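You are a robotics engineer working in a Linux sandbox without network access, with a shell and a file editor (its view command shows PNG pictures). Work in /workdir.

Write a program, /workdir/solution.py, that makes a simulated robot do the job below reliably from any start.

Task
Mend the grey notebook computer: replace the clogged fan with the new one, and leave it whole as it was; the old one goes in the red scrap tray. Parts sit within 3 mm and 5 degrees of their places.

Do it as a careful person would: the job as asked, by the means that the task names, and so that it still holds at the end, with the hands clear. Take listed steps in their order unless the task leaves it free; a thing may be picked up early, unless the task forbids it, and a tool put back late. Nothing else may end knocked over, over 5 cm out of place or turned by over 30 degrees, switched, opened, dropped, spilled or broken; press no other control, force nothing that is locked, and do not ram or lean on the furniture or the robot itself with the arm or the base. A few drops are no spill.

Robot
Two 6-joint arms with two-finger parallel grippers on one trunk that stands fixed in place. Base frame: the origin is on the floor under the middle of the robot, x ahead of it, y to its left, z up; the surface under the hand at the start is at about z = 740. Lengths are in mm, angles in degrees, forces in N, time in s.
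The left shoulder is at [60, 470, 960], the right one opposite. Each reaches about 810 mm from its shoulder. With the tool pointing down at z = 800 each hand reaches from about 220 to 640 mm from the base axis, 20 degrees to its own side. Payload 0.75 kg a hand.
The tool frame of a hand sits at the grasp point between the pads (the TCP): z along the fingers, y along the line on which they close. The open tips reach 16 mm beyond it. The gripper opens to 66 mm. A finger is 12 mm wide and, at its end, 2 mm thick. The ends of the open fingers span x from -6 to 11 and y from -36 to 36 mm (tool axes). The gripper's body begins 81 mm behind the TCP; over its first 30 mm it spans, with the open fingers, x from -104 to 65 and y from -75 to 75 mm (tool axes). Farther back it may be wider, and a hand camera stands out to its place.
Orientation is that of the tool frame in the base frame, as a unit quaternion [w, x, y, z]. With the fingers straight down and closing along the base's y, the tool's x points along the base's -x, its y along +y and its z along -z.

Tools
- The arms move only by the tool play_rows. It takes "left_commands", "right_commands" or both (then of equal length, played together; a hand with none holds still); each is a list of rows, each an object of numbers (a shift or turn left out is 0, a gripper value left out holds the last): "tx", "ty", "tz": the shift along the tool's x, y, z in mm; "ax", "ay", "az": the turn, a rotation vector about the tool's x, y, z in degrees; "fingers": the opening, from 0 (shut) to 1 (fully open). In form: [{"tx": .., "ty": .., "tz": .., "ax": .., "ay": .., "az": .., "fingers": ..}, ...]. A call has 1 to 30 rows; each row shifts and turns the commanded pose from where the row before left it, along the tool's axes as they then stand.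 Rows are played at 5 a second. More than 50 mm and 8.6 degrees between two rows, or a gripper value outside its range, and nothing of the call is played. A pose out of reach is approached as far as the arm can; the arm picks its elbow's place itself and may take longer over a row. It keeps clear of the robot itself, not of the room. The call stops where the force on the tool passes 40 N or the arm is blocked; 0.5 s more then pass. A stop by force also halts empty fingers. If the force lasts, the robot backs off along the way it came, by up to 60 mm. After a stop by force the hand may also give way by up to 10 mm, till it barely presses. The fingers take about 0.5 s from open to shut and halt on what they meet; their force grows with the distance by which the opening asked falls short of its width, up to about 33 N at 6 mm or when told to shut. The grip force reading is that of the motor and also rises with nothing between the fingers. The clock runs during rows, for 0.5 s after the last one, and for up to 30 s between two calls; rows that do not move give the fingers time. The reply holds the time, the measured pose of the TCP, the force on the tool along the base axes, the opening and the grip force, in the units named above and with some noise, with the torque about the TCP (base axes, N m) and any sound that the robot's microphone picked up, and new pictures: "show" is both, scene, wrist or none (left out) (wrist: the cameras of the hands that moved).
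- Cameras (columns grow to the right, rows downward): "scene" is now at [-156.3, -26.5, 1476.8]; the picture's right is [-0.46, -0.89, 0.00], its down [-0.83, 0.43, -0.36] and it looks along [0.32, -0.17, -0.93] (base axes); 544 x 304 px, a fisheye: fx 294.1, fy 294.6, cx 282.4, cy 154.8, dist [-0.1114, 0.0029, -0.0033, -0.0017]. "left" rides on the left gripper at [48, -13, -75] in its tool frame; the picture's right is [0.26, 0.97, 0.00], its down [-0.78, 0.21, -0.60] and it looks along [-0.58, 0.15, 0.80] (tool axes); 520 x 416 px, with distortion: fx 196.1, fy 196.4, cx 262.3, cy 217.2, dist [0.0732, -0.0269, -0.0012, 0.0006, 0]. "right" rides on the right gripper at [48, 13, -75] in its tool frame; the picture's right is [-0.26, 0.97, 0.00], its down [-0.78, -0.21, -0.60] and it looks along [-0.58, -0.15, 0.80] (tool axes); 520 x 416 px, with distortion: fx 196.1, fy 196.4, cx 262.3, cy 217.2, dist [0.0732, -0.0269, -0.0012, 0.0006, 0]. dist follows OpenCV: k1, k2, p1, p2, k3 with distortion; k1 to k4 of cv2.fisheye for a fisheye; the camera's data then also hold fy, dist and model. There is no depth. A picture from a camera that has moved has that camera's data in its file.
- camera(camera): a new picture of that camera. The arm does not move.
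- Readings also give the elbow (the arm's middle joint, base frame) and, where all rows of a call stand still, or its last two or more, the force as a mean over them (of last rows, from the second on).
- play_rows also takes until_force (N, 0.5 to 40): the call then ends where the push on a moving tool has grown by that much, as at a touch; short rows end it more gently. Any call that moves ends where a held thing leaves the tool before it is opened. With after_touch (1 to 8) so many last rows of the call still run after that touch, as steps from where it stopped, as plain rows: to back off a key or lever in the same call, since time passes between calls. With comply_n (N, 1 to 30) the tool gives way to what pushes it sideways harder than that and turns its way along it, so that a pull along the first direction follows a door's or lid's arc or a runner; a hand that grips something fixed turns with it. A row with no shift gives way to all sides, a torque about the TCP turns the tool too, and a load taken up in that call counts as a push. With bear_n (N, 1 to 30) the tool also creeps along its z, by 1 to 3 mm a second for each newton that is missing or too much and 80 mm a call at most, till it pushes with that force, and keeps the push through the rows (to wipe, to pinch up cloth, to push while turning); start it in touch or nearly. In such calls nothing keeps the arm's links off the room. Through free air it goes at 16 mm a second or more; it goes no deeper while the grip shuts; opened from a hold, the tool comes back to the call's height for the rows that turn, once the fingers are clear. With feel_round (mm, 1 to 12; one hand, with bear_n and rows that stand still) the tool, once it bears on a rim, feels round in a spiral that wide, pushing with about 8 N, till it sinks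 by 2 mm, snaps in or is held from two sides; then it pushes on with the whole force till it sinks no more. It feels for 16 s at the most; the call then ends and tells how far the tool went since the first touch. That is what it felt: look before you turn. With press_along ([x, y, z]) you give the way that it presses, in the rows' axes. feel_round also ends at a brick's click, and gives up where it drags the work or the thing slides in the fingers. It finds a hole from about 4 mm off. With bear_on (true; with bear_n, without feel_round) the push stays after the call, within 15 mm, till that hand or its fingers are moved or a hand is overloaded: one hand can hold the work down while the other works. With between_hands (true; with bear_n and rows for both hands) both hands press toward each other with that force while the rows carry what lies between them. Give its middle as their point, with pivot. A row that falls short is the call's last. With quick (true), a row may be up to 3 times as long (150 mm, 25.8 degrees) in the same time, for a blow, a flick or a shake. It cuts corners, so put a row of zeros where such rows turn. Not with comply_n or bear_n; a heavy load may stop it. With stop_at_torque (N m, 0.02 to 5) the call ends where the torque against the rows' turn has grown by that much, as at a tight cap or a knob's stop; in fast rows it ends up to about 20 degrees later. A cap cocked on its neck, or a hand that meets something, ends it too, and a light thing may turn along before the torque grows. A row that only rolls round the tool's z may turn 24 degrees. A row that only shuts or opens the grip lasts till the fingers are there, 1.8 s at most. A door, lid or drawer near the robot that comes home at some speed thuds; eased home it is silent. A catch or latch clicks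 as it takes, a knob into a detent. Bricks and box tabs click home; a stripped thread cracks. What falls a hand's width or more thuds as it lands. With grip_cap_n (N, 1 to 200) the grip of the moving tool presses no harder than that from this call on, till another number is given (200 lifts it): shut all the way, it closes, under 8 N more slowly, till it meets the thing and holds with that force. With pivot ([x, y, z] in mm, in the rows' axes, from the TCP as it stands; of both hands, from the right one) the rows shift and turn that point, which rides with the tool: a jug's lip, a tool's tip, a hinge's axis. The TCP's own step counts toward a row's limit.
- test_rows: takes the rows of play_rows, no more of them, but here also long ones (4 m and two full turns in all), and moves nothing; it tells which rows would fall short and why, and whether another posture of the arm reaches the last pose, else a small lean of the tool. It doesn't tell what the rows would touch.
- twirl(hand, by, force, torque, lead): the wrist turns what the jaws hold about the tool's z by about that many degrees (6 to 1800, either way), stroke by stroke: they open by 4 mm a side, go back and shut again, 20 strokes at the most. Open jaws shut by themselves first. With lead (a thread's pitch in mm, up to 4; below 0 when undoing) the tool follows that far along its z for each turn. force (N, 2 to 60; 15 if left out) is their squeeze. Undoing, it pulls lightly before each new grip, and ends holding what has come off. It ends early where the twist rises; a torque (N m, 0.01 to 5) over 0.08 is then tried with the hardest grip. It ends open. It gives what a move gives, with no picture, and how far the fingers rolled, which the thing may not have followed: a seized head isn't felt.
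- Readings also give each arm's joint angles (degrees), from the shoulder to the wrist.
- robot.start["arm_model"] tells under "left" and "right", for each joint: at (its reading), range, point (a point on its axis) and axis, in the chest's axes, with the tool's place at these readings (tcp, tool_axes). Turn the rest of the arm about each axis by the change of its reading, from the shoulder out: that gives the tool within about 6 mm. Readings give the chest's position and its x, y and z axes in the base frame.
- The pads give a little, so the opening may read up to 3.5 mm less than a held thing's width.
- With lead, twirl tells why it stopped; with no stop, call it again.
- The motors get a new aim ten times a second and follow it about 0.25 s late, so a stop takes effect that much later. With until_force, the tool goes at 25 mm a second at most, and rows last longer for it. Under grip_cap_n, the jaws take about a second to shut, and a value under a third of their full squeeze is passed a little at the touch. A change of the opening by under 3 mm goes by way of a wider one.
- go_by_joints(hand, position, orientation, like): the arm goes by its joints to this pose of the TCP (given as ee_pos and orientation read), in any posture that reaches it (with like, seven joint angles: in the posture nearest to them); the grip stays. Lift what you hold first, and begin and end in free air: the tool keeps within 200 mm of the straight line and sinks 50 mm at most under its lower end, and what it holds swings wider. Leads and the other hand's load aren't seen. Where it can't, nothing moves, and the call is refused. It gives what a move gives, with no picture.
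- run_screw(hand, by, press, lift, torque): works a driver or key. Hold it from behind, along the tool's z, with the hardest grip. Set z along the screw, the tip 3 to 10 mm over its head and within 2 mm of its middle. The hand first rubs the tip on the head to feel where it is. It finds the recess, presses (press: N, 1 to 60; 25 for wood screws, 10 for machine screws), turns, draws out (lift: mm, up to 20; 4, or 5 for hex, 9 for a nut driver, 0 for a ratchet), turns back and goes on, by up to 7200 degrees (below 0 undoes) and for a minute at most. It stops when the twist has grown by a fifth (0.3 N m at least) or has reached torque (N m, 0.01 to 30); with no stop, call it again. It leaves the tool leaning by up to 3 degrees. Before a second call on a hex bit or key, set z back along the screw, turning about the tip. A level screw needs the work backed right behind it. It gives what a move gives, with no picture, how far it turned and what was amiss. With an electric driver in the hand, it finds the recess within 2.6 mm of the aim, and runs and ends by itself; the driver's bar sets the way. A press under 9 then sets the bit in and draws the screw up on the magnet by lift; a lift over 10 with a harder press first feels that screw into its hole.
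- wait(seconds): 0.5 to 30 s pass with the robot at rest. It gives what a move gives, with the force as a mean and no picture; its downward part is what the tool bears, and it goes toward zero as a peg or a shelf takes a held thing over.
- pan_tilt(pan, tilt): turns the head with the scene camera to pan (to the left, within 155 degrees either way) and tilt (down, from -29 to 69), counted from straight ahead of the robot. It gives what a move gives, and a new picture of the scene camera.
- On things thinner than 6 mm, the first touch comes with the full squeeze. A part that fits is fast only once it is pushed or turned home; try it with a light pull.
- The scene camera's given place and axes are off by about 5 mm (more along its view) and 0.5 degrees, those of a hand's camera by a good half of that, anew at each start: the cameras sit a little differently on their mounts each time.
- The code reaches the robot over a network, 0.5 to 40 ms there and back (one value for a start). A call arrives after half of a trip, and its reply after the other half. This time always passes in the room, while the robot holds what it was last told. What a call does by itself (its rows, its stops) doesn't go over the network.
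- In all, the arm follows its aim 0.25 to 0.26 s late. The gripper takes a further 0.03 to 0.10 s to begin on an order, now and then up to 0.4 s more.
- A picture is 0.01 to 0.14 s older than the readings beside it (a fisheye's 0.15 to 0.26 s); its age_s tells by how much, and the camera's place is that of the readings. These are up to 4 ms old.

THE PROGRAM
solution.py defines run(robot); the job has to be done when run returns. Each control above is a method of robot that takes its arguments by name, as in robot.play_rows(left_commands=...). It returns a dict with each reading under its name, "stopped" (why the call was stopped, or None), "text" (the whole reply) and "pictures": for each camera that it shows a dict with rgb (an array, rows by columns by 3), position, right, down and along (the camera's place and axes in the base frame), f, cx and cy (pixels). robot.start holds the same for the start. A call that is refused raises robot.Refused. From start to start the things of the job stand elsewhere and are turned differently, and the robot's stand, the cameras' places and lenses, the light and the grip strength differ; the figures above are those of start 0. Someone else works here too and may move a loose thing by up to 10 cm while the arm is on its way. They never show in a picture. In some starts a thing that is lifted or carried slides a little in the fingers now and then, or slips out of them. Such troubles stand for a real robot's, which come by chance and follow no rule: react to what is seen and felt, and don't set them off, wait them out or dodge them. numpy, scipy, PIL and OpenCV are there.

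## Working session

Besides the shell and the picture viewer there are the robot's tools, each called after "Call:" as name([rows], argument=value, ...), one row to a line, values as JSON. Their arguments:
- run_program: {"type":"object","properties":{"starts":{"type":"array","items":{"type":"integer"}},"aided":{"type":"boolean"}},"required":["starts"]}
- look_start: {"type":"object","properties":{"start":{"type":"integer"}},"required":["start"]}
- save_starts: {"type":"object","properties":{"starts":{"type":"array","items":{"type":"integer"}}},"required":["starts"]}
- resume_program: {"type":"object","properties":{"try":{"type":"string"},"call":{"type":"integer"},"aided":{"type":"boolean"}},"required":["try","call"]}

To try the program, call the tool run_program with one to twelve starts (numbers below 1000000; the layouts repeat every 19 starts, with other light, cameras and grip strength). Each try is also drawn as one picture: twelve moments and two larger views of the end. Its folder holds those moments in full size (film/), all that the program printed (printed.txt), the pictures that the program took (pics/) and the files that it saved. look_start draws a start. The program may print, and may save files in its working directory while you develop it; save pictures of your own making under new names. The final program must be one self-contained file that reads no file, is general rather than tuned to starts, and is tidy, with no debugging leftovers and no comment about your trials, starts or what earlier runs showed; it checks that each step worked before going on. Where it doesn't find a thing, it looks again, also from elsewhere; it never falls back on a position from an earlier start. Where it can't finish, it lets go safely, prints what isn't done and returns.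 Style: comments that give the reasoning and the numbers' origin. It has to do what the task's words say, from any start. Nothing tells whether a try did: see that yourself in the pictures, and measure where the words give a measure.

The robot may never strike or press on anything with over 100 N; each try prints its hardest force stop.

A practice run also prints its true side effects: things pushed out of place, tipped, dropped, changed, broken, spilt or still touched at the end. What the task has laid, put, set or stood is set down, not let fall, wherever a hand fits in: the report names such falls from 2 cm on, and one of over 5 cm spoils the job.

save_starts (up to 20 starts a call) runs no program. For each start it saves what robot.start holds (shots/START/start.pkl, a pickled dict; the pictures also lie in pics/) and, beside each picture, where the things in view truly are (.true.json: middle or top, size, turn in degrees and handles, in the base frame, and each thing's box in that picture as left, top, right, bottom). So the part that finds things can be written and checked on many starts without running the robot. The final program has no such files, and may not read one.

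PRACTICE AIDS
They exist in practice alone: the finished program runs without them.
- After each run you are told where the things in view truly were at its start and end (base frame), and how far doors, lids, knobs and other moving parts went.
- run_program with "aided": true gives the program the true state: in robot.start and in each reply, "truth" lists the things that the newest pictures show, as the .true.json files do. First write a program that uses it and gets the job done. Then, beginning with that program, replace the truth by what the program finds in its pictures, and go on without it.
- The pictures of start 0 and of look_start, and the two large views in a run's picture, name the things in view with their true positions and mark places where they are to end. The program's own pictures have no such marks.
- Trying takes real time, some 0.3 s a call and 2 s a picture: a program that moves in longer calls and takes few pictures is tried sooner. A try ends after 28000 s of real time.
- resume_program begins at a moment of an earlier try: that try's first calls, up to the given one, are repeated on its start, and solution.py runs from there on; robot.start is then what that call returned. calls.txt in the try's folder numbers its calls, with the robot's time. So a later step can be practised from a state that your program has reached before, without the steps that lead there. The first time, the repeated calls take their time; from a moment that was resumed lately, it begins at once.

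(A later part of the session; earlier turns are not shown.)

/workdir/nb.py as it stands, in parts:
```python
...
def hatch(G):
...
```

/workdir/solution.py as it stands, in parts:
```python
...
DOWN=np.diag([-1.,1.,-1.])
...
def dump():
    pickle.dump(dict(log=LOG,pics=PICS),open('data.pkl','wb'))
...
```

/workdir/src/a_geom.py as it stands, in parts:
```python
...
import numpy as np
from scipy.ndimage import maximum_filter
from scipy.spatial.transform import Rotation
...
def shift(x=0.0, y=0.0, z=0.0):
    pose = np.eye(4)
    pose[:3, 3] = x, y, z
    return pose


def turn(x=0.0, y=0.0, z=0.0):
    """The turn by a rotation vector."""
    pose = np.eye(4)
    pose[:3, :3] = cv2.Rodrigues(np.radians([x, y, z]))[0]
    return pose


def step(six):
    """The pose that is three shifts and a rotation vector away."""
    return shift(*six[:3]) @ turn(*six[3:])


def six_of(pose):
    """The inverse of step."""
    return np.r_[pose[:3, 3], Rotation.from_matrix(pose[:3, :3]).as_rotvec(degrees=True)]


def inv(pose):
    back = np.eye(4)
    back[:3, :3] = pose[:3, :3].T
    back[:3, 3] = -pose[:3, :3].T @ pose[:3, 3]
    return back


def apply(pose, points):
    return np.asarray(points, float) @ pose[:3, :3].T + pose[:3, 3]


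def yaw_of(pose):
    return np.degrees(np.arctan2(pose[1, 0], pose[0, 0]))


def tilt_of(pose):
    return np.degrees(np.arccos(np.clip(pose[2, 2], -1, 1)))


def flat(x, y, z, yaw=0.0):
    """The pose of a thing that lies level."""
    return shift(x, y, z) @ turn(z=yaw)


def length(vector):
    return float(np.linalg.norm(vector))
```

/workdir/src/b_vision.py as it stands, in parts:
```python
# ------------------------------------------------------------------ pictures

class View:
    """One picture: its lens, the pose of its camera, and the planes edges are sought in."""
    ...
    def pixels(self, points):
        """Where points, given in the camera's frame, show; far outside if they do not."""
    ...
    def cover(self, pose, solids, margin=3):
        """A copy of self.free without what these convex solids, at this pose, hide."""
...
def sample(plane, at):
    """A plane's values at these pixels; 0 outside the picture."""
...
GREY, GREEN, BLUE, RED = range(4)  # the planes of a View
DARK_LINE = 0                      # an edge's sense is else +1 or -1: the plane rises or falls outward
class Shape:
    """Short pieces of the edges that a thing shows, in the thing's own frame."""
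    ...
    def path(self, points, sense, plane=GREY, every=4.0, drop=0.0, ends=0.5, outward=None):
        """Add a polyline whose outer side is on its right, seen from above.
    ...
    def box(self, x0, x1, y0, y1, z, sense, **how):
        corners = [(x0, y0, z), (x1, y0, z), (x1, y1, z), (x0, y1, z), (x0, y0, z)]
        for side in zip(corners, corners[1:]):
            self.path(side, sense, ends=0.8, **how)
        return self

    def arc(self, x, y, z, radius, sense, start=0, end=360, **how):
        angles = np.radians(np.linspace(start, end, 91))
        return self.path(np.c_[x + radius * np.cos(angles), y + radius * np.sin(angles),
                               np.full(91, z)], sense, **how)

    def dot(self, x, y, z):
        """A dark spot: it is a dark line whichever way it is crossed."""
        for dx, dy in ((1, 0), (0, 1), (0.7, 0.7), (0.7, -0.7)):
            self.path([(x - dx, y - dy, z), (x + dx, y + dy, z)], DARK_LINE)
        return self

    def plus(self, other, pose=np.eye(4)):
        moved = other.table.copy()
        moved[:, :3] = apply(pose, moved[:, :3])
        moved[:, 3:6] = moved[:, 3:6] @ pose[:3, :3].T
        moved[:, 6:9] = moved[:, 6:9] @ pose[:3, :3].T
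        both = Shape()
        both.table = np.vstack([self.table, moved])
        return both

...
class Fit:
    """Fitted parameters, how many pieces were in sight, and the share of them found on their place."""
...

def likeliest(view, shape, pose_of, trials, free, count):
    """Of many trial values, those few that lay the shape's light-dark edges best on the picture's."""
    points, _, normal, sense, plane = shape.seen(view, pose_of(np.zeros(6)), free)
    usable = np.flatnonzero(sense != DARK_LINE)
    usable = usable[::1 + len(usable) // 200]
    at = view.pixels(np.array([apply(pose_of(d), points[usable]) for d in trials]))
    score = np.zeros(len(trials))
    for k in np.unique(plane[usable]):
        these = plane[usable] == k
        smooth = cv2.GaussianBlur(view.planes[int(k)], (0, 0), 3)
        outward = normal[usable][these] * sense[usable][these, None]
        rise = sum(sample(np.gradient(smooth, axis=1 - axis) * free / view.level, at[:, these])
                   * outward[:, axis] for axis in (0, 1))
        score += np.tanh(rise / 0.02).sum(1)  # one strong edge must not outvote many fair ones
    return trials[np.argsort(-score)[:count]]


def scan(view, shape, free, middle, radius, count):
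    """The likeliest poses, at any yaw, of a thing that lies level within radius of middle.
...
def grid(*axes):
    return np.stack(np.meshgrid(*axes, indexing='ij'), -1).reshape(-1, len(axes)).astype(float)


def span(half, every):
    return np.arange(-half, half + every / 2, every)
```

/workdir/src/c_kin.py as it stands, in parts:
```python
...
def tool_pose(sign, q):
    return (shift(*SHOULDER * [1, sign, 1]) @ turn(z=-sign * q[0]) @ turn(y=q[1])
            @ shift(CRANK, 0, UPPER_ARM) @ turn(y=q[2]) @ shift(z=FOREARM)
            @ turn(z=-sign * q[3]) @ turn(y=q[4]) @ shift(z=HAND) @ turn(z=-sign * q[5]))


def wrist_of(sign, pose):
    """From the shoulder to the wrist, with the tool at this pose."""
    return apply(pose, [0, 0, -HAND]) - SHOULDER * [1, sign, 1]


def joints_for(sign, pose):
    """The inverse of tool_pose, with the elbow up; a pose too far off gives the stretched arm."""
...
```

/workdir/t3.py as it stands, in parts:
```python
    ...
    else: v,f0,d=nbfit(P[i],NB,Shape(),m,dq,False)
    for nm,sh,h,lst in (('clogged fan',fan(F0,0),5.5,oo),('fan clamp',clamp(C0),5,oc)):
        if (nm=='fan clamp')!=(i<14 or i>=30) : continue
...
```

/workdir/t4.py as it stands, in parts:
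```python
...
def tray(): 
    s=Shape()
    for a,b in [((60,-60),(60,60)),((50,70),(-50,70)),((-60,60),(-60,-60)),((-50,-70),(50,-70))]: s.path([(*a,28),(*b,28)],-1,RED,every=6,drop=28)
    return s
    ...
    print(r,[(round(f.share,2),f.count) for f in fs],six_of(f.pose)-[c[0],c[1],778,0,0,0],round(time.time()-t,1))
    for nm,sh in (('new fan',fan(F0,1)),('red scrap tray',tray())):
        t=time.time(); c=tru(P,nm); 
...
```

View /workdir/pics/o.png

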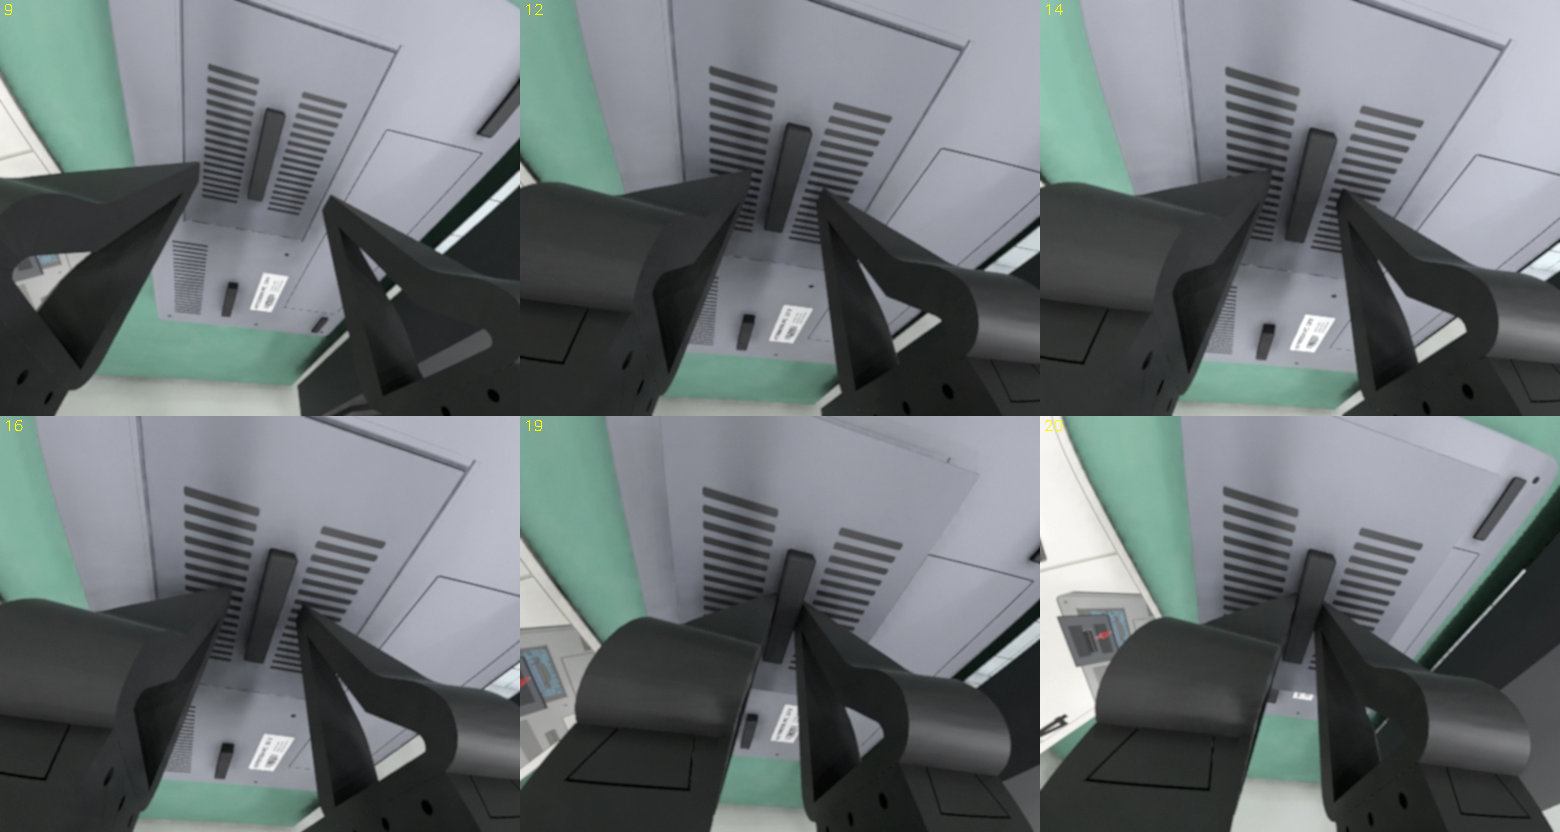

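```bash
cd /workdir; cat > src/d_things.py <<'E'


# ------------------------------------------------------------------ the things
# Sizes were measured in the hand cameras' pictures. The notebook's frame sits in the middle of
# its upturned underside, a part's frame in the middle of the face that it lies on.

TABLE, TOP = 740.0, 778.0  # heights of the bench and of the notebook's underside
BAY = shift(35, -75, 0)    # the middle of the hatch's opening
TIP = np.array([4.0, 0.0, 16.0])  # between the fingers' ends, in the tool's frame


def notebook_shape():
    shape = Shape()
    for a, b in (((122, -160), (122, 160)), ((107, 175), (-107, 175)),
                 ((-122, 160), (-122, -160)), ((-107, -175), (107, -175))):
        shape.path([(*a, -1), (*b, -1)], 1, GREEN, every=10, drop=np.nan)
    for x, y in ((106.3, 160.2), (106.3, -161.5), (-108.2, 160.2), (-108.2, -161.5),
                 (-10.7, 15.3), (-10.0, 159.9)):
        shape.dot(x, y, 0)  # screws
    for y in 21.2 + 6.01 * np.arange(22):
        shape.slot(67.2, 99.1, y, 0)
    shape.box(-22.3, 6.2, 47.6, 123.2, 0, -1, every=5)                # label
    shape.box(-106.1, -36.0, -109.1, 109.1, 0, DARK_LINE, every=5)    # battery
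    shape.box(-100.0, -90.5, 118.4, 158.1, 2.9, 1, drop=2.9)          # three feet
    shape.box(-100.0, -90.5, -158.1, -118.4, 2.9, 1, drop=2.9)
    shape.box(29.4, 40.9, 71.2, 130.4, 8.8, 1, drop=8.8)
    return shape.plus(Shape().box(-53.1, 53.1, -67.0, 67.0, 0, 1), BAY)


def hatch_shape():
    shape = Shape().box(-5.8, 5.8, -29.9, 29.9, 12.3, 1, drop=9.3)  # the rib that it is lifted by
    for y in span(40.12, 5.35):
        shape.slot(12.8, 40.4, y, 3).slot(-40.4, -12.8, y, 3)
    return shape


def clamp_shape():
    shape = Shape()
    for side in (-1, 1):
        shape.path([(4.8 * side, -26 * side, 10.3), (4.8 * side, 26 * side, 10.3)], -1, BLUE,
                   every=3, drop=9)
        shape.arc(0, 33 * side, 10, 5.9, -1, 90 * side - 105, 90 * side + 105, plane=BLUE,
                  every=1.5, drop=8.3)
    return shape


def fan_shape(sense, plane):
    """The outlet is at +x, and the two ears that go over the pins are near the round end."""
    shape = Shape().arc(0, 0, 10.8, 21.1, 1, every=5)  # the intake
    wall = dict(plane=plane, every=3, drop=11)
    for a, b in (((26.8, -26.8), (26.8, 26.8)), ((26.8, 26.8), (-8, 26.8)),
                 ((-8, -26.8), (26.8, -26.8)), ((-26.7, 11.5), (-26.7, -11.5))):
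        shape.path([(*a, 11), (*b, 11)], sense, ends=0.8, **wall)
    shape.arc(-11.4, 11.5, 11, 15.3, sense, 125, 180, **wall)
    shape.arc(-11.4, -11.5, 11, 15.3, sense, 180, 235, **wall)
    for side in (-1, 1):
        shape.arc(-16, 33 * side, 2.6, 5.6, sense, 90 * side - 110, 90 * side + 110, plane=plane,
                  every=2, drop=2.6)
    return shape


def finger_shape(width):
    """The three edges of each dark finger that stand out against the room, in the tool's frame."""
    shape = Shape()
    for side in (-1, 1):
        for ends, out, every in (([(9.29, 3.43, 13), (13.69, 12.02, -8)], (1, 1, 0), 2.3),
                                 ([(-2.04, 0.31, 12), (-18.93, 4.96, -35)], (-1, -1, 0), 3.1),
                                 ([(7, 0.06, 15.63), (1, 0.06, 15.63)], (0, -1, 1), 1.2)):
            shape.path(np.add(ends, [0, width / 2, 0]) * [1, side, 1], 1, every=every,
                       outward=np.multiply(out, [1, side, 1]))
    return shape


def finger_solids(width):
    """Each finger as two convex pieces, from three cross-sections."""
    solids = []
    for side in (-1, 1):
        end, middle, root = (grid(xs, side * (width / 2 + np.array(ys)), zs) for xs, ys, zs in (
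            ((-2, 10), (0.3, 2.5), [16]), ((-19, 20), (5, 23), [-35]), ((-23, 27), (7, 27), [-43, -78])))
        solids += [np.vstack([end, middle]), np.vstack([middle, root])]
    return solids


class Thing:
    """A loose thing, and where it was last seen.

    size is its box. alike is the turn after which it looks the same. rim is an outline that
    shows only on the green mat; it helps to find the thing but not to measure it.
    """

    def __init__(self, name, shape, size, alike, rim=Shape()):
        self.name, self.shape, self.size, self.alike = name, shape, np.array(size, float), alike
        self.sought = shape.plus(rim)
        self.corners = grid((-0.5, 0.5), (-0.5, 0.5), (0, 1)) * size
        self.pose = None
        self.not_at = []  # where a closer look did not bear out a sighting from afar


class Part(Thing):
    """A thing that is taken up.

    width is what the fingers span and opening how wide they come. They end at tip_height over its
    base, and close along its y turned by one of yaws. seat is its place in the notebook, and lead
    how far over that it first meets pins or rim.
    """

    def __init__(self, name, shape, size, alike, width, opening, tip_height, yaws, seat, lead, **more):
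        super().__init__(name, shape, size, alike, **more)
        self.width, self.opening, self.tip_height, self.yaws = width, opening, tip_height, yaws
        self.seat, self.lead = seat, lead

    def grip(self, yaw, lean):
        """The tool's pose in the part's frame. It leans about the line on which the fingers close,
        so both pads stay level; the lower corner of their 12 mm ends keeps tip_height."""
        height = self.tip_height + 6 * abs(np.sin(np.radians(lean)))
        return flat(0, 0, height, yaw) @ turn(y=lean) @ DOWN @ shift(*-TIP)
E
python - <<'E'
s=open('/workdir/src/b_vision.py').read()
s=s.replace('''    def plus(self''','''    def slot(self, x0, x1, y, z):
        """A vent slot along x: a dark line and its two ends."""
        self.path([(x0 + 2, y, z), (x1 - 2, y, z)], DARK_LINE, every=10)
        self.path([(x1, y - 0.5, z), (x1, y + 0.5, z)], 1)
        return self.path([(x0, y + 0.5, z), (x0, y - 0.5, z)], 1)

    def plus(self''')
s=s.replace('''def likeliest(view''','''def search(view, shape, pose_of, spread, free, trials):
    """Like refine, for a pose that may be several pixels off: it starts from the likeliest trials."""
    starts = [np.zeros(6), *likeliest(view, shape, pose_of, trials, free, 5)]
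    return max((refine(view, shape, pose_of, spread, free, d, (8, 5, 3, 2, 2)) for d in starts),
               key=lambda fit: fit.merit)


def likeliest(view''')
open('/workdir/src/b_vision.py','w').write(s)
E
cat > src/e_arm.py <<'E'


# ------------------------------------------------------------------ moving an arm

class Trouble(Exception):
    """A step did not work; it is begun anew from a fresh look."""


# Each hand camera in its tool's frame, as the pictures' data give it.
MOUNTS = {'left': step([48.36, -12.89, -74.49, -31.15, -23.98, 72.43]),
          'right': step([48.31, 12.68, -75.53, -25.69, -33.37, 100.79])}
REACH = 588.0  # shoulder to wrist; the stretched arm has 606 and is hard to steer
STEP = 1.5     # of a feeling descent; the arm presses 3 to 10 N harder for each mm


class Arm:
    """One arm. Its poses are true ones: the joints' readings plus the offsets that pictures show."""

    def __init__(self, robot, side):
        self.robot, self.side = robot, side
        self.sign = 1 if side == 'left' else -1
        self.offsets = np.zeros(6)
        self.mount = MOUNTS[side]
        # How far each joint rests beyond its command after turning up and after turning down:
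        # sag plus or minus friction. These are first guesses, and every move corrects them.
        self.lag_up = np.array([-0.12, 0.1, -0.35, -0.2, -0.2, -0.15])
        self.lag_down = np.array([0.2, 2.2, 0.5, 0.15, 0.35, 0.3])
        self.aim = None              # the joints as commanded; rows are relative, so it is tracked
        self.part = self.held = None  # what the hand holds, and its pose in the tool's frame
        self.heard = ''
        self.read(robot.start)

    def read(self, reply):
        pose = shift(*reply[self.side + '_ee_pos'])
        pose[:3, :3] = Rotation.from_quat(np.roll(reply[self.side + '_orientation'], -1)).as_matrix()
        self.q = joints_for(self.sign, pose)  # finer than the joints' own readings
        self.width = reply[self.side + '_width']
        self.force = reply[self.side + '_contact_force'][2]
        self.heard += str(reply.get('heard') or '')
        if self.part:
            self.part.pose = self.pose @ self.held

    @property
    def pose(self):
        return tool_pose(self.sign, self.q + self.offsets)

    def joints(self, pose):
        return joints_for(self.sign, pose) - self.offsets

    def strain(self, pose):
        """How ill a pose suits the arm: 0 to about 2, or infinite where it is out of reach."""
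        q = self.joints(pose)
        stretch = length(wrist_of(self.sign, pose))
        # The wrist's joints end at 126 and 175 degrees; near 0 its first and last line up.
        if stretch > REACH or not 25 < q[4] < 118 or abs(q[3]) > 80 or abs(q[5]) > 165:
            return np.inf
        return max(0, stretch - 565) / 15 + abs(q[5]) / 300

    def within_reach(self, pose):
        """This pose, drawn toward the shoulder as far as need be."""
        wrist = wrist_of(self.sign, pose)
        return shift(*wrist[:2] * min(0, (REACH - 15) / length(wrist) - 1)) @ pose

    def row(self, start, end):
        six = six_of(inv(tool_pose(self.sign, start)) @ tool_pose(self.sign, end))
        return dict(zip(('tx', 'ty', 'tz', 'ax', 'ay', 'az'), map(float, six)))

    def allowed(self, pose):
        """Whether the robot lets the hand come down to this pose, clear of its own stand."""
        # 4 mm lower and nearer, since the command runs ahead of the hand.
        above, end = (self.joints(shift(*d) @ pose) for d in ((0, 0, 130), (-4, 0, -4)))
        high = joints_for(self.sign, shift(z=max(0, 930 - self.pose[2, 3])) @ tool_pose(self.sign, self.aim))
        way = [self.aim, *np.linspace(high, above, 5), end]
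        rows = [self.row(a, b) for a, b in zip(way, way[1:])]
        return 'fall short' not in self.robot.test_rows(**{self.side + '_commands': rows})['text']

    def jump(self, pose):
        """Go by the joints. That takes an absolute pose, so afterwards the command is known."""
        aim = self.joints(pose)
        pose = tool_pose(self.sign, aim)
        self.read(self.robot.go_by_joints(
            hand=self.side, position=pose[:3, 3].tolist(), like=np.insert(aim, 2, 0).tolist(),
            orientation=np.roll(Rotation.from_matrix(pose[:3, :3]).as_quat(), 1).tolist()))
        self.aim = aim

    def play(self, aims, opening=None, rest=1):
        """Command these joint values in turn, then stand still for some rows."""
        rows = []
        for aim in aims:
            whole = np.array(list(self.row(self.aim, aim).values()))
            way = np.linspace(self.aim, aim, 2 + int(max(length(whole[:3]) / 45, length(whole[3:]) / 8)))
            rows += [self.row(a, b) for a, b in zip(way, way[1:])]
            self.aim = aim
        rows += [{} for _ in range(rest)]
        if opening is not None:
            rows[0]['fingers'] = opening / 66
        for first in range(0, len(rows), 30):
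            reply = self.robot.play_rows(**{self.side + '_commands': rows[first:first + 30]})
            self.read(reply)
            if reply['stopped']:
                self.regain(reply['stopped'])
        if np.abs(self.q - self.aim).max() > 6:  # twice what sag and a firm push come to
            self.regain('it fell short')

    def regain(self, why):
        """After a stop the command is unknown: back off along the fingers and set it anew."""
        self.read(self.robot.play_rows(**{self.side + '_commands': [{'tz': -10.0}] * 4}))
        self.jump(self.within_reach(shift(z=15) @ self.pose))
        raise Trouble(f'the {self.side} arm was stopped: {why}')

    def move(self, pose, pace=25.0, opening=None, learn=True):
        """Bring the TCP to pose in a straight line, pace mm a row, making up for the joints' lag."""
        start, begin, goal = self.pose, self.q, self.joints(pose)
        way = pose[:3, 3] - start[:3, 3]
        count = 1 + int(max(length(way) / pace, np.abs(goal - begin)[3:].max() / 6))
        aims, lag, q = [], begin - self.aim, begin
        for share in np.arange(1, count + 1) / count:
            # The tool turns as it would by its joints, so never through the wrist's stop.
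            there = tool_pose(self.sign, begin + share * (goal - begin) + self.offsets)
            there[:3, 3] = start[:3, 3] + share * way
            change = self.joints(there) - q
            due = np.where(change > 0.03, self.lag_up, np.where(change < -0.03, self.lag_down, lag))
            if not aims and np.max((lag - due) * np.sign(change)) > 0.6:
                aims.append(q - due)  # a joint turns back: take up its play before setting off
            q, lag = q + change, due
            aims.append(q - lag)
        self.play(aims, opening)
        if learn:
            moved = self.q - begin
            for lags, way_round in ((self.lag_up, 1), (self.lag_down, -1)):
                ran = (change * way_round > 0.03) & (moved * way_round > 0.1)
                lags += 0.4 * ran * (self.q - self.aim - lags)

    def rise(self, height, pace=25.0):
        """Go straight up until the fingers' ends are at this height."""
        up = height - apply(self.pose, TIP)[2]
        if up > 3:
            self.move(self.within_reach(shift(z=up) @ self.pose), pace)

    def lower(self, pose, depth=0.0, push=6.0):
        """Feel down to pose and up to depth beyond it; stop where the hand bears push newtons."""
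        free = [2.5]  # friction alone reads as about this much on the way down
        for height in np.arange(-depth, self.pose[2, 3] - pose[2, 3] - STEP / 2, STEP)[::-1]:
            self.move(shift(z=height) @ pose, learn=False)
            if self.force - np.median(free) > push:
                return True
            if self.force - np.median(free) < 3:
                free.append(self.force)
        return False

    def fingers(self, opening):
        self.play([], opening, rest=4)
E
cat > src/f_job.py <<'E'


# ------------------------------------------------------------------ the job

TRAVEL = 835.0  # for empty fingers: 45 mm over the highest thing on the bench
CARRY = 797.0   # for a carried part's base: 10 mm over the notebook's tall foot
TRIES = 6


def apart(a, b):
    """How far two poses lie apart, seen from above."""
    return length(a[:2, 3] - b[:2, 3])


def level(pose, height):
    return flat(pose[0, 3], pose[1, 3], height, yaw_of(pose))


class Job:
    def __init__(self, robot):
        self.robot = robot
        self.left, self.right = self.arms = Arm(robot, 'left'), Arm(robot, 'right')
        self.notebook, self.notebook_shape = None, notebook_shape()
        self.hatch = Part('service hatch', hatch_shape(), (106, 134, 13), 180, width=12, opening=34,
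                          tip_height=4.5, yaws=(90, -90), seat=BAY @ shift(z=-3), lead=3,
                          rim=Shape().box(-53, 53, -67, 67, 3, 1, plane=GREEN, drop=3))
        self.clamp = Part('fan clamp', clamp_shape(), (12, 78, 10), 180, width=10, opening=32,
                          tip_height=2.5, yaws=(90, -90), seat=shift(27, -75, -14), lead=6)
        fan = dict(size=(54, 78, 11), alike=360, width=54, opening=66, tip_height=2.5,
                   yaws=(0, 180, 90, -90), seat=shift(43, -75, -25), lead=17)
        # The dusty fan is redder than all it lies on, the new one darker, with a white hub.
        self.old_fan = Part('clogged fan', fan_shape(-1, RED), **fan)
        self.new_fan = Part('new fan', fan_shape(1, GREY).arc(0, 0, 10.5, 7.2, -1, every=2), **fan)
        self.tray = Thing('scrap tray', Shape().box(-60, 60, -70, 70, 28, -1, plane=RED, every=8, drop=28),
                          (120, 140, 28), 180)
        self.things = self.hatch, self.clamp, self.old_fan, self.new_fan, self.tray

    # -------------------------------------------------------------- seeing

    def fit_mount(self, arm, picture):
        """Find how the camera really sits on the hand, from the fingers that it sees."""
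        view = View(picture)
        fit = search(view, finger_shape(arm.width), lambda d: inv(step(d) @ MOUNTS[arm.side]),
                     (3, 3, 4, 0.3, 0.3, 0.3), view.free, grid(span(9, 3), span(6, 2), span(9, 3), *[[0]] * 3))
        arm.mount = step(fit.values) @ MOUNTS[arm.side]
        return fit.share > 0.85

    def picture(self, camera):
        return self.robot.camera(camera=camera)['pictures'][camera]

    def look(self, arm, spread=0.5):
        """Take a hand's picture. The notebook in it shows where the hand truly is; view.sure tells
        whether it did. spread is by how many degrees the joints' offsets may have changed."""
        view = View(self.picture(arm.side))
        view.free = view.cover(inv(arm.mount), finger_solids(arm.width), 2)
        free = view.cover(inv(arm.pose @ arm.mount), [apply(thing.pose, thing.corners)
                                                      for thing in self.things if thing.pose is not None])

        def pose_of(d):
            return inv(tool_pose(arm.sign, arm.q + arm.offsets + d) @ arm.mount) @ self.notebook

        fit = refine(view, self.notebook_shape, pose_of, [spread] * 6, free)
        if fit.count >= 40 and (fit.share < 0.8 or spread > 1):
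            trials = np.random.default_rng(0).normal(size=(3000, 6)) * [0.6, 0.3, 0.3, 1, 0.8, 1] * spread
            fit = search(view, self.notebook_shape, pose_of, [spread] * 6, free, trials)
        view.sure = fit.count >= 40 and fit.share > 0.65
        if view.sure:
            arm.offsets = arm.offsets + fit.values
        view.pose = arm.pose @ arm.mount
        return view

    def overview(self):
        """The scene camera's picture, with both arms out of its way."""
        for arm in self.arms:
            self.park(arm)
        view = View(self.robot.pan_tilt(pan=0, tilt=52)['pictures']['scene'])
        if self.notebook is not None:
            fit = search(view, self.notebook_shape, lambda d: inv(view.pose @ step(d)) @ self.notebook,
                         (6, 6, 9, 0.6, 0.6, 0.6), view.free, grid(span(16, 4), span(16, 4), *[[0]] * 4))
            view.pose = view.pose @ step(fit.values)
        return view

    def best_fit(self, view, shape, poses, spread):
        """The best fit that starts from one of these poses, and the pose that it ends at."""
        best = Fit(None, 0, 0.0), None
        for pose in poses:
            fit = refine(view, shape, lambda d: inv(view.pose) @ pose @ step(d), spread, view.free,
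                         reaches=(6, 4, 3, 2, 2))
            if fit.merit > best[0].merit:
                best = fit, pose @ step(fit.values)
        return best

    def survey(self):
        """Find the notebook, and how far each arm's joints are off their readings."""
        for arm in self.arms:
            known = self.fit_mount(arm, self.robot.start['pictures'][arm.side])
            arm.jump(self.rest(arm))
            for yaw in (0, 40, -40):
                if not known:
                    arm.move(self.rest(arm) @ turn(z=yaw))
                    known = self.fit_mount(arm, self.picture(arm.side))
        view = self.overview()
        shape = self.notebook_shape.plus(self.hatch.shape, self.hatch.seat)
        fit, pose = self.best_fit(view, shape, scan(view, shape, view.free, (400, 50, TOP), 300, 3),
                                  (5, 5, 0.01, 0.01, 0.01, 5))
        if fit.share < 0.4:  # the scene camera does not resolve the slots
            raise Trouble('the notebook is not in sight')
        self.notebook = first = level(pose, TOP)
        self.hatch.pose = first @ self.hatch.seat
        seen = []
        for arm, x, y, yaw in ((self.right, -50, -190, 90), (self.right, -40, -130, 20),
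                               (self.left, -40, 100, 0), (self.left, -20, -60, 70)):
            self.go_over(arm, arm.within_reach(first @ flat(x, y, 110, yaw) @ DOWN))
            if self.look(arm, spread=2).sure:
                seen.append((arm, arm.q, inv(arm.pose) @ first))
        if {arm for arm, _, _ in seen} != set(self.arms):
            raise Trouble('a hand camera does not find the notebook')

        # The scene camera's error has gone into the offsets, where it would mislead the arms far
        # from the notebook. So share it out: the shoulders and elbows read truer than the wrists.
        def misses(x):
            offsets = dict(zip(self.arms, (x[:6], x[6:12])))
            notebook = first @ flat(x[12], x[13], 0, x[14])
            return np.r_[x / ([1, 0.4, 0.5, 2, 1.5, 2.5] * 2 + [8, 8, 0.7]), np.ravel([
                six_of(inv(notebook) @ tool_pose(arm.sign, q + offsets[arm]) @ pose) / [2, 2, 2, 0.4, 0.4, 0.4]
                for arm, q, pose in seen])]

        x = least_squares(misses, np.zeros(15)).x
        self.left.offsets, self.right.offsets = x[:6], x[6:12]
        self.notebook = first @ flat(x[12], x[13], 0, x[14])
        for part in (self.hatch, self.clamp, self.old_fan):
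            part.pose = self.notebook @ part.seat

    def see(self, view, thing, radius):
        """Find a thing in a hand's picture, within radius of where it was. It may lie askew."""
        poses = [thing.pose, *scan(view, thing.sought, view.free, thing.pose[:3, 3], radius, 6)]
        fit, pose = self.best_fit(view, thing.shape, poses, (5, 5, 5, 3, 3, 10))
        if fit.share < 0.65 or fit.count < 0.4 * len(thing.shape.table):
            return False
        # Hatch and clamp look the same either way round, but are to go back as they were.
        thing.pose = pose @ turn(z=thing.alike * round(yaw_of(inv(pose) @ thing.pose) / thing.alike))
        return True

    def seek(self, thing):
        """Look for a thing all over the bench: with the scene camera, then with the hands'."""
        def sighted(view, middle, radius, share):
            poses = [pose for height in (TABLE, TOP - 25, TOP)
                     for pose in scan(view, thing.sought, view.free, (*middle, height), radius, 8)
                     if all(apart(pose, other) > 30 for other in thing.not_at)
                     and abs(self.ground(pose[:3, 3]) - height) < 7]
            fit, pose = self.best_fit(view, thing.sought, poses, (5, 5, 2, 2, 2, 10))
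            if fit.share > share and fit.count > 0.6 * len(thing.sought.table):
                thing.pose = pose
                return True
            return False

        if sighted(self.overview(), (400, 50), 480, 0.55 + 0.1 * len(thing.not_at)):
            return
        for x, y in ((300, -130), (300, 130), (300, -330), (300, 330), (430, -130), (430, 130), (300, 530)):
            arm = self.left if y > 0 else self.right
            self.go_over(arm, arm.within_reach(shift(x, y, 930) @ DOWN))
            if sighted(self.look(arm), (x - 20, y), 180, 0.7):
                return
        raise Trouble(f'the {thing.name} is not in sight')

    def see_held(self, arm, view):
        """Measure how the part sits in the hand. The pads keep it midway between them and square
        to them, but it can slide along them and swing about the line on which they close."""
        part, held = arm.part, arm.held

        def held_at(d):
            return shift(*TIP) @ step(d) @ shift(*-TIP) @ held

        fit = search(view, part.shape, lambda d: inv(arm.mount) @ held_at(d), (5, 1, 4, 1, 5, 1.5), view.free,
                     grid(span(12, 2), [0], span(6, 2), [0], span(20, 4), [0]))
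        if fit.share < 0.55:
            raise Trouble(f'the {part.name} is not where it should be in the hand')
        arm.held = held_at(fit.values)
        part.pose = arm.pose @ arm.held

    # -------------------------------------------------------------- choosing places and grips

    def ground(self, points, without=None):
        """The height of what lies under these points; with a part given, other loose things count."""
        points = np.asarray(points, float)

        def inside(pose, x, y):
            return (np.abs(apply(inv(pose), points)[..., :2]) < (x, y)).all(-1)

        height = np.where(inside(self.notebook, 122, 175), TOP, TABLE)
        height = np.where(inside(self.notebook @ BAY, 48, 62), TOP - 25, height)
        if without:
            if self.tray.pose is not None:
                wall = inside(self.tray.pose, 62, 72) & ~inside(self.tray.pose, 54, 64)
                height = np.where(wall, TABLE + 28, height)
            for part in self.things[:4]:
                if part is not without and part.pose is not None and part.pose[2, 3] < without.pose[2, 3] + 5:
                    top = part.pose[2, 3] + part.size[2]
                    height = np.maximum(height, inside(part.pose, *part.size[:2] / 2) * top)
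        return height

    def cramped(self, part, pose):
        """How deep the open hand, at this pose and up to 3 mm beside it, would reach into things."""
        end, middle = np.split(finger_solids(part.opening + 6)[0], 2)
        finger = np.vstack(np.linspace(end, middle, 12))
        body = grid((-104, 65), (-75, 0, 75), [-70])  # with the camera, 11 mm proud of it
        points = apply(pose, np.vstack([finger, finger * [1, -1, 1], body]))
        return max(0.0, np.max(self.ground(points, part) - points[:, 2]))

    def grips(self, arm, part, start, goal):
        """The grips by which this arm can take the part from start to goal, with their costs."""
        found = []
        # In the bay a fan has the heat sink at its outlet, and the camera must see its ears.
        in_bay = any(apart(pose, self.notebook @ part.seat) < 8 and pose[2, 3] < TOP - 5 for pose in (start, goal))
        for yaw in part.yaws[:1] if in_bay and part.alike == 360 else part.yaws:
            for lean in (0, 10, -10, 20, -20, 30, -30):
                grip = part.grip(yaw, lean)
                cost = sum(arm.strain(pose @ grip) for pose in (start, goal))
                if cost < np.inf:
                    cost += sum(self.cramped(part, pose @ grip) for pose in (start, goal))
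                    found.append((cost + abs(lean) / 10 + 0.5 * (yaw != part.yaws[0]), grip))
        return sorted(found, key=lambda option: option[0])

    def choose_grip(self, arm, part, goal):
        for cost, grip in self.grips(arm, part, part.pose, goal)[:10]:
            if cost < 10 and arm.allowed(part.pose @ grip) and arm.allowed(goal @ grip):
                return grip
        return None

    def room(self, part):
        """A grid of points on the bench, and how far each is from anything but this part."""
        view = self.overview()
        points = grid(np.arange(150, 650, 5), np.arange(-450, 750, 5), [TABLE])
        at = view.pixels(apply(inv(view.pose), points))
        green = sample(view.planes[GREEN], at) / (sample(view.level, at) + 1)
        # The mat is most of the bench. The robot's stand hides it up to about x = 250.
        free = (green > np.percentile(green, 75) / 2) | (points[:, 0] < 255)
        free |= np.linalg.norm(points - part.pose[:3, 3], axis=1) < length(part.size) / 2 + 10
        free &= self.ground(points, part) == TABLE
        return points, 5 * distance_transform_edt(free.reshape(100, -1)).ravel()

    def parking(self, part):
        """Where to lay a part that goes back later: on the bench, near the notebook's left end."""
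        points, room = self.room(part)
        wish = apply(self.notebook, [-40, 250, 0])
        cost = np.linalg.norm(points - wish, axis=1) + 10 * np.maximum(0, length(part.size) / 2 + 25 - room)
        x, y, _ = points[np.argmin(cost + 1e4 * (points[:, 0] < 310))]
        return flat(x, y, TABLE, yaw_of(self.notebook))

    def relay(self, part, taker, goal):
        """An arm and a place at which it can lay the part down for taker, who brings it to goal.

        Both arms reach only a narrow strip along y = 0, which the notebook may cover; then the
        place is on the notebook's battery, beside the bay."""
        points, room = self.room(part)
        # The open fingers reach 51 mm from the middle at the height of the notebook's edge.
        places = [p for p in points[(room > max(58, length(part.size) / 2)) & (points[:, 0] >= 265)]]
        places += [apply(self.notebook, [-60, y, 0]) for y in range(-125, 0, 5)]
        shoulders = SHOULDER[:2] * [[1, 1], [1, -1]]
        places.sort(key=lambda p: max(545, np.linalg.norm(p[:2] - shoulders, axis=1).max())
                    + abs(p[0] - 290) / 10 + abs(p[1]) / 20 + (p[2] - TABLE) / 4)
        spaced = []
        for place in places:
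            if len(spaced) < 4 and all(length(place - other) > 20 for other in spaced):
                spaced.append(place)
        options = []
        for rank, place in enumerate(spaced):
            for yaw in (0, 30, -30, 60, -60, 90, -90):
                pose = flat(*place, yaw_of(self.notebook) + yaw)
                onward = self.grips(taker, part, pose, goal)
                for arm in self.arms:
                    there = self.grips(arm, part, part.pose, pose) if onward else []
                    if there:
                        options.append((there[0][0] + onward[0][0] + rank / 4 + abs(yaw) / 90, arm, pose))
        for _, arm, pose in sorted(options, key=lambda option: option[0])[:12]:
            if self.choose_grip(arm, part, pose) is not None:
                return arm, pose
        raise Trouble(f'no hand can take the {part.name} where it lies')

    # -------------------------------------------------------------- handling

    def rest(self, arm):
        return shift(340, 470 * arm.sign, 980) @ DOWN

    def park(self, arm):
        if apart(arm.pose, self.rest(arm)) > 30:
            arm.rise(TRAVEL + 40)
            arm.move(self.rest(arm), pace=40)

    def go_over(self, arm, pose, opening=66):
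        """Bring an empty hand to a pose from above, with the other arm out of the way."""
        self.park(self.right if arm is self.left else self.left)
        if apart(arm.pose, pose) > 25 or abs(yaw_of(inv(arm.pose) @ pose)) > 15:
            arm.rise(TRAVEL)
            up = max(0, TRAVEL - apply(pose, TIP)[2])
            arm.move(arm.within_reach(shift(z=up) @ pose), pace=40, opening=opening)
        if length(arm.pose[:3, 3] - pose[:3, 3]) > 8 or abs(arm.width - opening) > 3:
            arm.move(pose, opening=opening)

    def find(self, thing):
        """See a thing from close by, with the nearer hand; if it has gone, seek it."""
        for _ in range(TRIES):
            if thing.pose is None:
                self.seek(thing)
            x, y, z = thing.pose[:3, 3]
            on_notebook = self.ground([x, y, z]) > TABLE
            arm = self.left if y > (-40 if on_notebook else 30) else self.right
            for height, radius in ((90, 60), (170, 130)):
                self.go_over(arm, arm.within_reach(shift(max(x, 265), y, z + height) @ DOWN))
                if self.see(self.look(arm), thing, radius):
                    thing.not_at = []
                    return
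            thing.not_at.append(thing.pose)
            self.seek(thing)
        raise Trouble(f'the {thing.name} is not in sight')

    def take(self, arm, part, grip):
        """Grip the part and lift it to carrying height."""
        for height in (45, 20):
            self.go_over(arm, shift(z=height) @ part.pose @ grip, part.opening)
            before = part.pose
            if not self.see(self.look(arm), part, 12) or apart(before, part.pose) > 12:
                raise Trouble(f'the {part.name} is no longer where it was')
        # A tilt of a few degrees is the fit's own error.
        pose = part.pose if tilt_of(part.pose) > 6 else level(part.pose, part.pose[2, 3])
        arm.move(shift(z=14) @ pose @ grip)
        if arm.lower(pose @ grip) and arm.pose[2, 3] > (pose @ grip)[2, 3] + 3:
            raise Trouble(f'the fingers met something over the {part.name}')
        depth = (pose @ grip)[2, 3] - arm.pose[2, 3]
        arm.fingers(0)
        if abs(arm.width + 1 - part.width) > 3:  # the pads give by about 1 mm
            arm.fingers(part.opening)
            raise Trouble(f'the grip on the {part.name} failed')
        arm.part, arm.held = part, inv(shift(z=-depth) @ grip)
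        # Slowly until it is off its pins or out of its catches.
        arm.move(shift(z=min(part.lead, CARRY - pose[2, 3]) + 4) @ pose @ grip, pace=3, learn=False)
        self.check_hold(arm)

    def check_hold(self, arm):
        if arm.width < arm.part.width - 5:
            raise Trouble(f'the {arm.part.name} slipped from the fingers')

    def carry(self, arm, goal):
        """Carry the held part low over the bench until it is above goal."""
        for pose in (arm.part.pose, goal):
            arm.move(level(pose, CARRY) @ inv(arm.held))
            self.check_hold(arm)

    def let_go(self, arm):
        part, arm.part = arm.part, None
        arm.fingers(part.opening)
        arm.move(shift(z=part.size[2] + 8) @ arm.pose, pace=6)

    def lay(self, arm, goal):
        """Set the held part down on a level place."""
        self.carry(arm, goal)
        self.see_held(arm, self.look(arm))
        arm.move(shift(z=9) @ goal @ inv(arm.held))
        self.check_hold(arm)
        arm.lower(goal @ inv(arm.held), depth=12)
        self.let_go(arm)

    def lay_in_tray(self, arm):
        self.carry(arm, self.in_tray(yaw_of(arm.part.pose)))
        if not self.see(self.look(arm), self.tray, 130):
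            raise Trouble('the tray is no longer where it was')
        self.lay(arm, self.in_tray(yaw_of(arm.part.pose)))

    def in_tray(self, yaw):
        return flat(*self.tray.pose[:2, 3], TABLE + 4, yaw)

    def seat(self, arm):
        """Lower the held part into its place in the notebook, and press a catch home."""
        part = arm.part
        goal = self.notebook @ part.seat
        self.carry(arm, goal)
        self.see_held(arm, self.look(arm))
        for _ in range(TRIES):
            arm.move(shift(z=part.lead + 6) @ goal @ inv(arm.held))
            self.check_hold(arm)
            self.see_held(arm, self.look(arm))
            arm.heard = ''
            arm.lower(goal @ inv(arm.held), depth=8)
            if part.pose[2, 3] - goal[2, 3] < 2:
                break
        if part is not self.new_fan and 'click' not in arm.heard:
            arm.lower(goal @ inv(arm.held), depth=12, push=22)
        self.let_go(arm)

    # -------------------------------------------------------------- the steps

    def bring(self, part, arm, goal, finish):
        """Have this arm take the part for goal and finish; the other arm fetches it if need be."""
        for _ in range(TRIES):
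            try:
                self.find(part)
                grip = self.choose_grip(arm, part, goal)
                if grip is None:
                    fetcher, place = self.relay(part, arm, goal)
                    self.take(fetcher, part, self.choose_grip(fetcher, part, place))
                    self.lay(fetcher, place)
                    continue
                self.take(arm, part, grip)
                return finish(arm)
            except Trouble as trouble:
                print('Again:', trouble)
                self.free_hands()
        raise Trouble(f'the {part.name} could not be moved')

    def free_hands(self):
        for arm in self.arms:
            if arm.part:
                if arm.width > arm.part.width - 5:
                    arm.lower(arm.pose, depth=70)
                self.let_go(arm)

    def mend(self):
        self.survey()
        for part in (self.hatch, self.clamp):
            place = self.parking(part)
            self.bring(part, self.left, place, lambda arm: self.lay(arm, place))
        self.seek(self.new_fan)
        self.find(self.tray)
        self.bring(self.old_fan, self.right, self.in_tray(0), self.lay_in_tray)
        for part in (self.new_fan, self.clamp, self.hatch):
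            self.bring(part, self.left, self.notebook @ part.seat, self.seat)
            self.find(part)
        for arm in self.arms:
            self.park(arm)


def run(robot):
    job = Job(robot)
    try:
        job.mend()
    except Trouble as trouble:
        print('Not done:', trouble)
        job.free_hands()
E
sed -i 's/^from scipy.ndimage import maximum_filter/from scipy.ndimage import distance_transform_edt, maximum_filter\nfrom scipy.optimize import least_squares/' src/a_geom.py
cat > src/z_dev.py <<'E'


# ---- development only
import pickle, time, functools
np.set_printoptions(precision=1, suppress=True, linewidth=200)
DEV = dict(pics=[], moves=[], truth={}, job=None, n=0, t=0)
def rel(name, pose, h):
    t = DEV['truth'].get(name)
    if t is None or pose is None: return ''
    c = apply(pose, [0, 0, h / 2]); j = DEV['job']; n = DEV['truth'].get('grey notebook computer')
    if n is None or j.notebook is None: return ''
    mine = apply(inv(j.notebook), c); true = np.array(t['centre']) - [n['centre'][0], n['centre'][1], 778]
    return f"[est-true {mine - true} yaw {(yaw_of(inv(j.notebook) @ pose) - 90 - t['yaw'] + 90) % 180 - 90:.1f} tilt {tilt_of(pose):.1f}/{t['tilt']} true(nb) {true}]"
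class Spy:
    def __init__(s, robot): s.r = robot; s.start = robot.start; s.Refused = robot.Refused
    def __getattr__(s, name):
        def call(**k):
            r = getattr(s.r, name)(**k); DEV['n'] += 1; DEV['t'] = r.get('time', DEV['t'])
            if r.get('pictures'):
                for t in r.get('truth') or []:
                    if 'centre' in t: DEV['truth'][t['name']] = t
            if r.get('stopped'): print('   STOP', DEV['n'], r['stopped'])
            if r.get('heard'): print('   HEARD', DEV['n'], r['heard'])
            if name == 'test_rows' and 'fall short' in r['text']: print('   test:', r['text'][:110])
            return r
        return call
def wrap(cls, name, after=None, before=None):
    f = getattr(cls, name)
    def g(self, *a, **k):
        if before: before(self, *a, **k)
        out = f(self, *a, **k)
        if after: after(self, out, *a, **k)
        return out
    setattr(cls, name, g)
LAST = {}
_refine = refine
def say(*a): print(f"{DEV['n']:4d} {DEV['t']:5.0f}s", *a)
_Fit = Fit
_search = search
def search(*a, **k):
    f = _search(*a, **k); LAST['fit'] = f; return f
def refine(*a, **k):
    f = _refine(*a, **k); LAST['fit'] = f; return f
def fitstr(): f = LAST['fit']; return f"share {f.share:.2f} n {f.count}"
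def a_look(j, v, arm, **k):
    DEV['pics'].append(dict(lens=v.lens, side=arm.side, q=arm.q, off=arm.offsets, mount=arm.mount, w=arm.width, nb=j.notebook, n=DEV['n'], sure=v.sure,
        held=arm.held, part=arm.part.name if arm.part else None, things={t.name: t.pose for t in j.things}, truth=dict(DEV['truth'])))
    say(f" look#{len(DEV['pics'])-1}", arm.side, arm.pose[:3, 3], fitstr(), 'sure' if v.sure else 'UNSURE', np.array2string(arm.offsets, precision=2))
wrap(Job, 'look', a_look)
def a_best(j, out, *a): LAST['fit'] = out[0]
wrap(Job, 'best_fit', a_best)
NM = {'scrap tray': 'red scrap tray'}
def a_see(j, ok, v, th, *a): say('  see', th.name, ok, fitstr(), rel(NM.get(th.name, th.name), th.pose, th.size[2])); DEV['pics'][-1]['seen'] = (th.name, th.pose, ok)
wrap(Job, 'see', a_see)
def a_held(j, o, arm, v): say('  held', arm.part.name, fitstr(), LAST['fit'].values, rel(arm.part.name, arm.part.pose, arm.part.size[2])); DEV['pics'][-1]['seen'] = (arm.part.name, arm.part.pose, True)
wrap(Job, 'see_held', a_held)
wrap(Job, 'seek', lambda j, o, th: say('seek', th.name, fitstr(), rel(NM.get(th.name, th.name), th.pose, th.size[2])))
wrap(Job, 'fit_mount', lambda j, o, arm, p: say('mount', arm.side, fitstr(), LAST['fit'].values))
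wrap(Job, 'survey', lambda j, o: say('survey', six_of(j.notebook), j.left.offsets, j.right.offsets))
wrap(Job, 'take', before=lambda j, arm, part, grip: say('TAKE', arm.side, part.name, 'at', six_of(part.pose), 'grip yaw', round(yaw_of(grip @ inv(DOWN))), 'lean', round(180 - tilt_of(grip))))
wrap(Job, 'lay', before=lambda j, arm, goal: say('LAY', arm.side, arm.part.name, six_of(goal)))
wrap(Job, 'seat', before=lambda j, arm, *a: say('SEAT', arm.part.name))
wrap(Arm, 'fingers', lambda a, o, w: say('  fingers', a.side, w, '->', a.width))
def a_move(a, o, pose, *b, **k): DEV['moves'].append(dict(side=a.side, n=DEV['n'], goal=pose, pose=a.pose, q=a.q, aim=a.aim, f=a.force, learn=k.get('learn', True), up=a.lag_up.copy(), down=a.lag_down.copy(), off=a.offsets))
wrap(Arm, 'move', a_move)
def b_lower(a, *b, **k): LAST['m'] = len(DEV['moves'])
def a_lower(a, o, pose, *b, **k):
    M = DEV['moves'][LAST['m']:]
    say('  lower', a.side, o, 'end', a.pose[:3, 3] - pose[:3, 3], 'rot', six_of(a.pose @ inv(pose))[3:], '| dx,dy,z,F:', ' '.join('(%.1f %.1f %.1f %.0f)' % (*(m['pose'][:3, 3] - pose[:3, 3]), m['f']) for m in M[-14:]))
wrap(Arm, 'lower', a_lower, b_lower)
wrap(Job, '__init__', lambda j, o, r: DEV.update(job=j))
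_run = run
def run(robot):
    t = time.time()
    try: _run(Spy(robot))
    finally:
        DEV.pop('job'); pickle.dump(DEV, open('data.pkl', 'wb')); print('real', round(time.time() - t), 'cpu', round(time.process_time()))
E
cat > mk.sh <<'E'
#!/bin/sh
cd /workdir
if [ "$1" = final ]; then cat src/[0a-f]_*.py > solution.py; else cat src/[0a-fyz]_*.py > solution.py; fi
python -c "import solution" && wc -l solution.py; rm -rf __pycache__
E
chmod +x mk.sh; ./mk.sh
```

```text
1149 solution.py
```

Call:
run_program(starts=[0], aided=true)

```text
start 0: the program ran to its end; ended at 479 s after 376 calls; force stops 0; side effects: none; picture: runs/012_start0/film.png
truly, at the start (base frame, mm): new fan middle [321.0, -67.0, 745.0], turned 34.0 degrees; service hatch middle [375.0, 100.0, 782.0], turned -90.0 degrees; red scrap tray top [410.0, -250.0, 744.0], turned -90.0 degrees; grey notebook computer middle [340.0, 175.0, 764.0], turned -90.0 degrees; red scrap tray middle [410.0, -250.0, 754.0], turned -90.0 degrees; leaflet middle [657.0, 106.0, 873.0], turned -75.0 degrees
truly, at the end (base frame, mm): new fan middle [321.0, -67.0, 745.0], turned 34.0 degrees; fan clamp middle [435.0, 431.0, 745.0], turned -89.0 degrees; service hatch middle [314.0, 485.0, 746.0], turned -90.0 degrees; clogged fan middle [281.0, 49.0, 783.0], turned -90.0 degrees; red scrap tray top [410.0, -250.0, 744.0], turned -90.0 degrees; grey notebook computer middle [340.0, 175.0, 764.0], turned -90.0 degrees; red scrap tray middle [410.0, -250.0, 754.0], turned -90.0 degrees; blue test mainboard middle [430.0, -730.0, 765.0], turned -90.0 degrees; leaflet middle [657.0, 106.0, 873.0], turned -75.0 degrees
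m; short by 109.0 mm and 14.0 deg
   test: right hand would fall short: row 5, 6 (row 5: the arm would meet the other arm; short by 119.0 mm and 3.0 degr
   test: right hand would fall short: row 5, 6 (row 5: the arm would meet the other arm; short by 71.0 mm and 10.0 degr
   test: right hand would fall short: row 5, 6 (row 5: the arm would meet the other arm; short by 150.0 mm and 39.0 deg
   test: right hand would fall short: row 5, 6 (row 5: the arm would meet the other arm; short by 91.0 mm and 12.0 degr
   test: right hand would fall short: row 5, 6 (row 5: the arm would meet the other arm; short by 70.0 mm and 10.0 degr
   test: right hand would fall short: row 5, 6 (row 5: the arm would meet the other arm; short by 168.0 mm and 43.0 deg
   test: right hand would fall short: row 5, 6 (row 5: the arm would meet the other arm; short by 78.0 mm and 2.0 degre
   test: right hand would fall short: row 5, 6 (row 5: the arm would meet the other arm; short by 93.0 mm and 12.0 degr
 344   435s TAKE left clogged fan at [281.9  51.8 778.4   0.5  -0.1   0.2] grip yaw 0 lean 0
 347   446s  look#34 left [286.3  47.  843.8] share 0.97 n 250 sure [-0.57 -0.33  0.6   0.15 -0.2  -2.19]
 347   446s   see clogged fan True share 0.96 n 109 [est-true [0.1 0.7 1.1] yaw 0.1 tilt 0.5/0 true(nb) [ -60. -126.    5.]]
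 349   448s  look#35 left [286.9  51.  816.5] share 0.86 n 209 sure [-0.59 -0.22  0.5   0.14 -0.2  -2.21]
 349   448s   see clogged fan True share 0.95 n 109 [est-true [0.1 0.7 1.2] yaw -0.1 tilt 0.5/0 true(nb) [ -60. -126.    5.]]
 359   458s   lower left False end [-0.5  0.8  0.5] rot [0.5 0.2 0.1] | dx,dy,z,F: (0.2 0.1 11.6 -1) (0.3 -0.2 11.6 -1) (1.0 -0.3 9.8 1) (0.2 0.3 7.1 2) (-0.2 0.7 5.8 2) (-0.5 0.8 4.7 2) (-0.3 0.6 3.9 2) (-0.6 1.0 2.2 2) (-0.5 0.8 0.5 2)
 360   460s   fingers left 0 -> 52.7
 361   462s LAY left clogged fan [281.8  52.  778.    0.    0.    0.3]
 364   464s  look#36 left [286.5  51.3 815.2] share 0.91 n 172 sure [-0.47 -0.14  0.4  -0.08 -0.14 -2.02]
 364   464s   held clogged fan share 0.97 n 96 [ 0.1  0.1 -0.3  0.3  0.9  0.1] [est-true [-0.3  0.4  1. ] yaw -0.1 tilt 0.8/0 true(nb) [ -59. -126.   23.]]
 374   476s   lower left True end [ 0.9 -1.   1.2] rot [-0.2 -0.1 -0.2] | dx,dy,z,F: (1.7 -1.5 10.3 2) (1.0 -0.7 6.9 2) (1.3 -0.4 5.8 -2) (1.2 -0.3 5.9 -3) (1.5 -0.5 2.3 1) (0.6 -0.7 2.1 -3) (0.9 -0.9 1.2 4) (0.9 -1.0 1.2 7) (0.9 -1.0 1.2 9)
 375   477s   fingers left 66 -> 66.3
Not done: the clogged fan could not be moved
real 982 cpu 105
```

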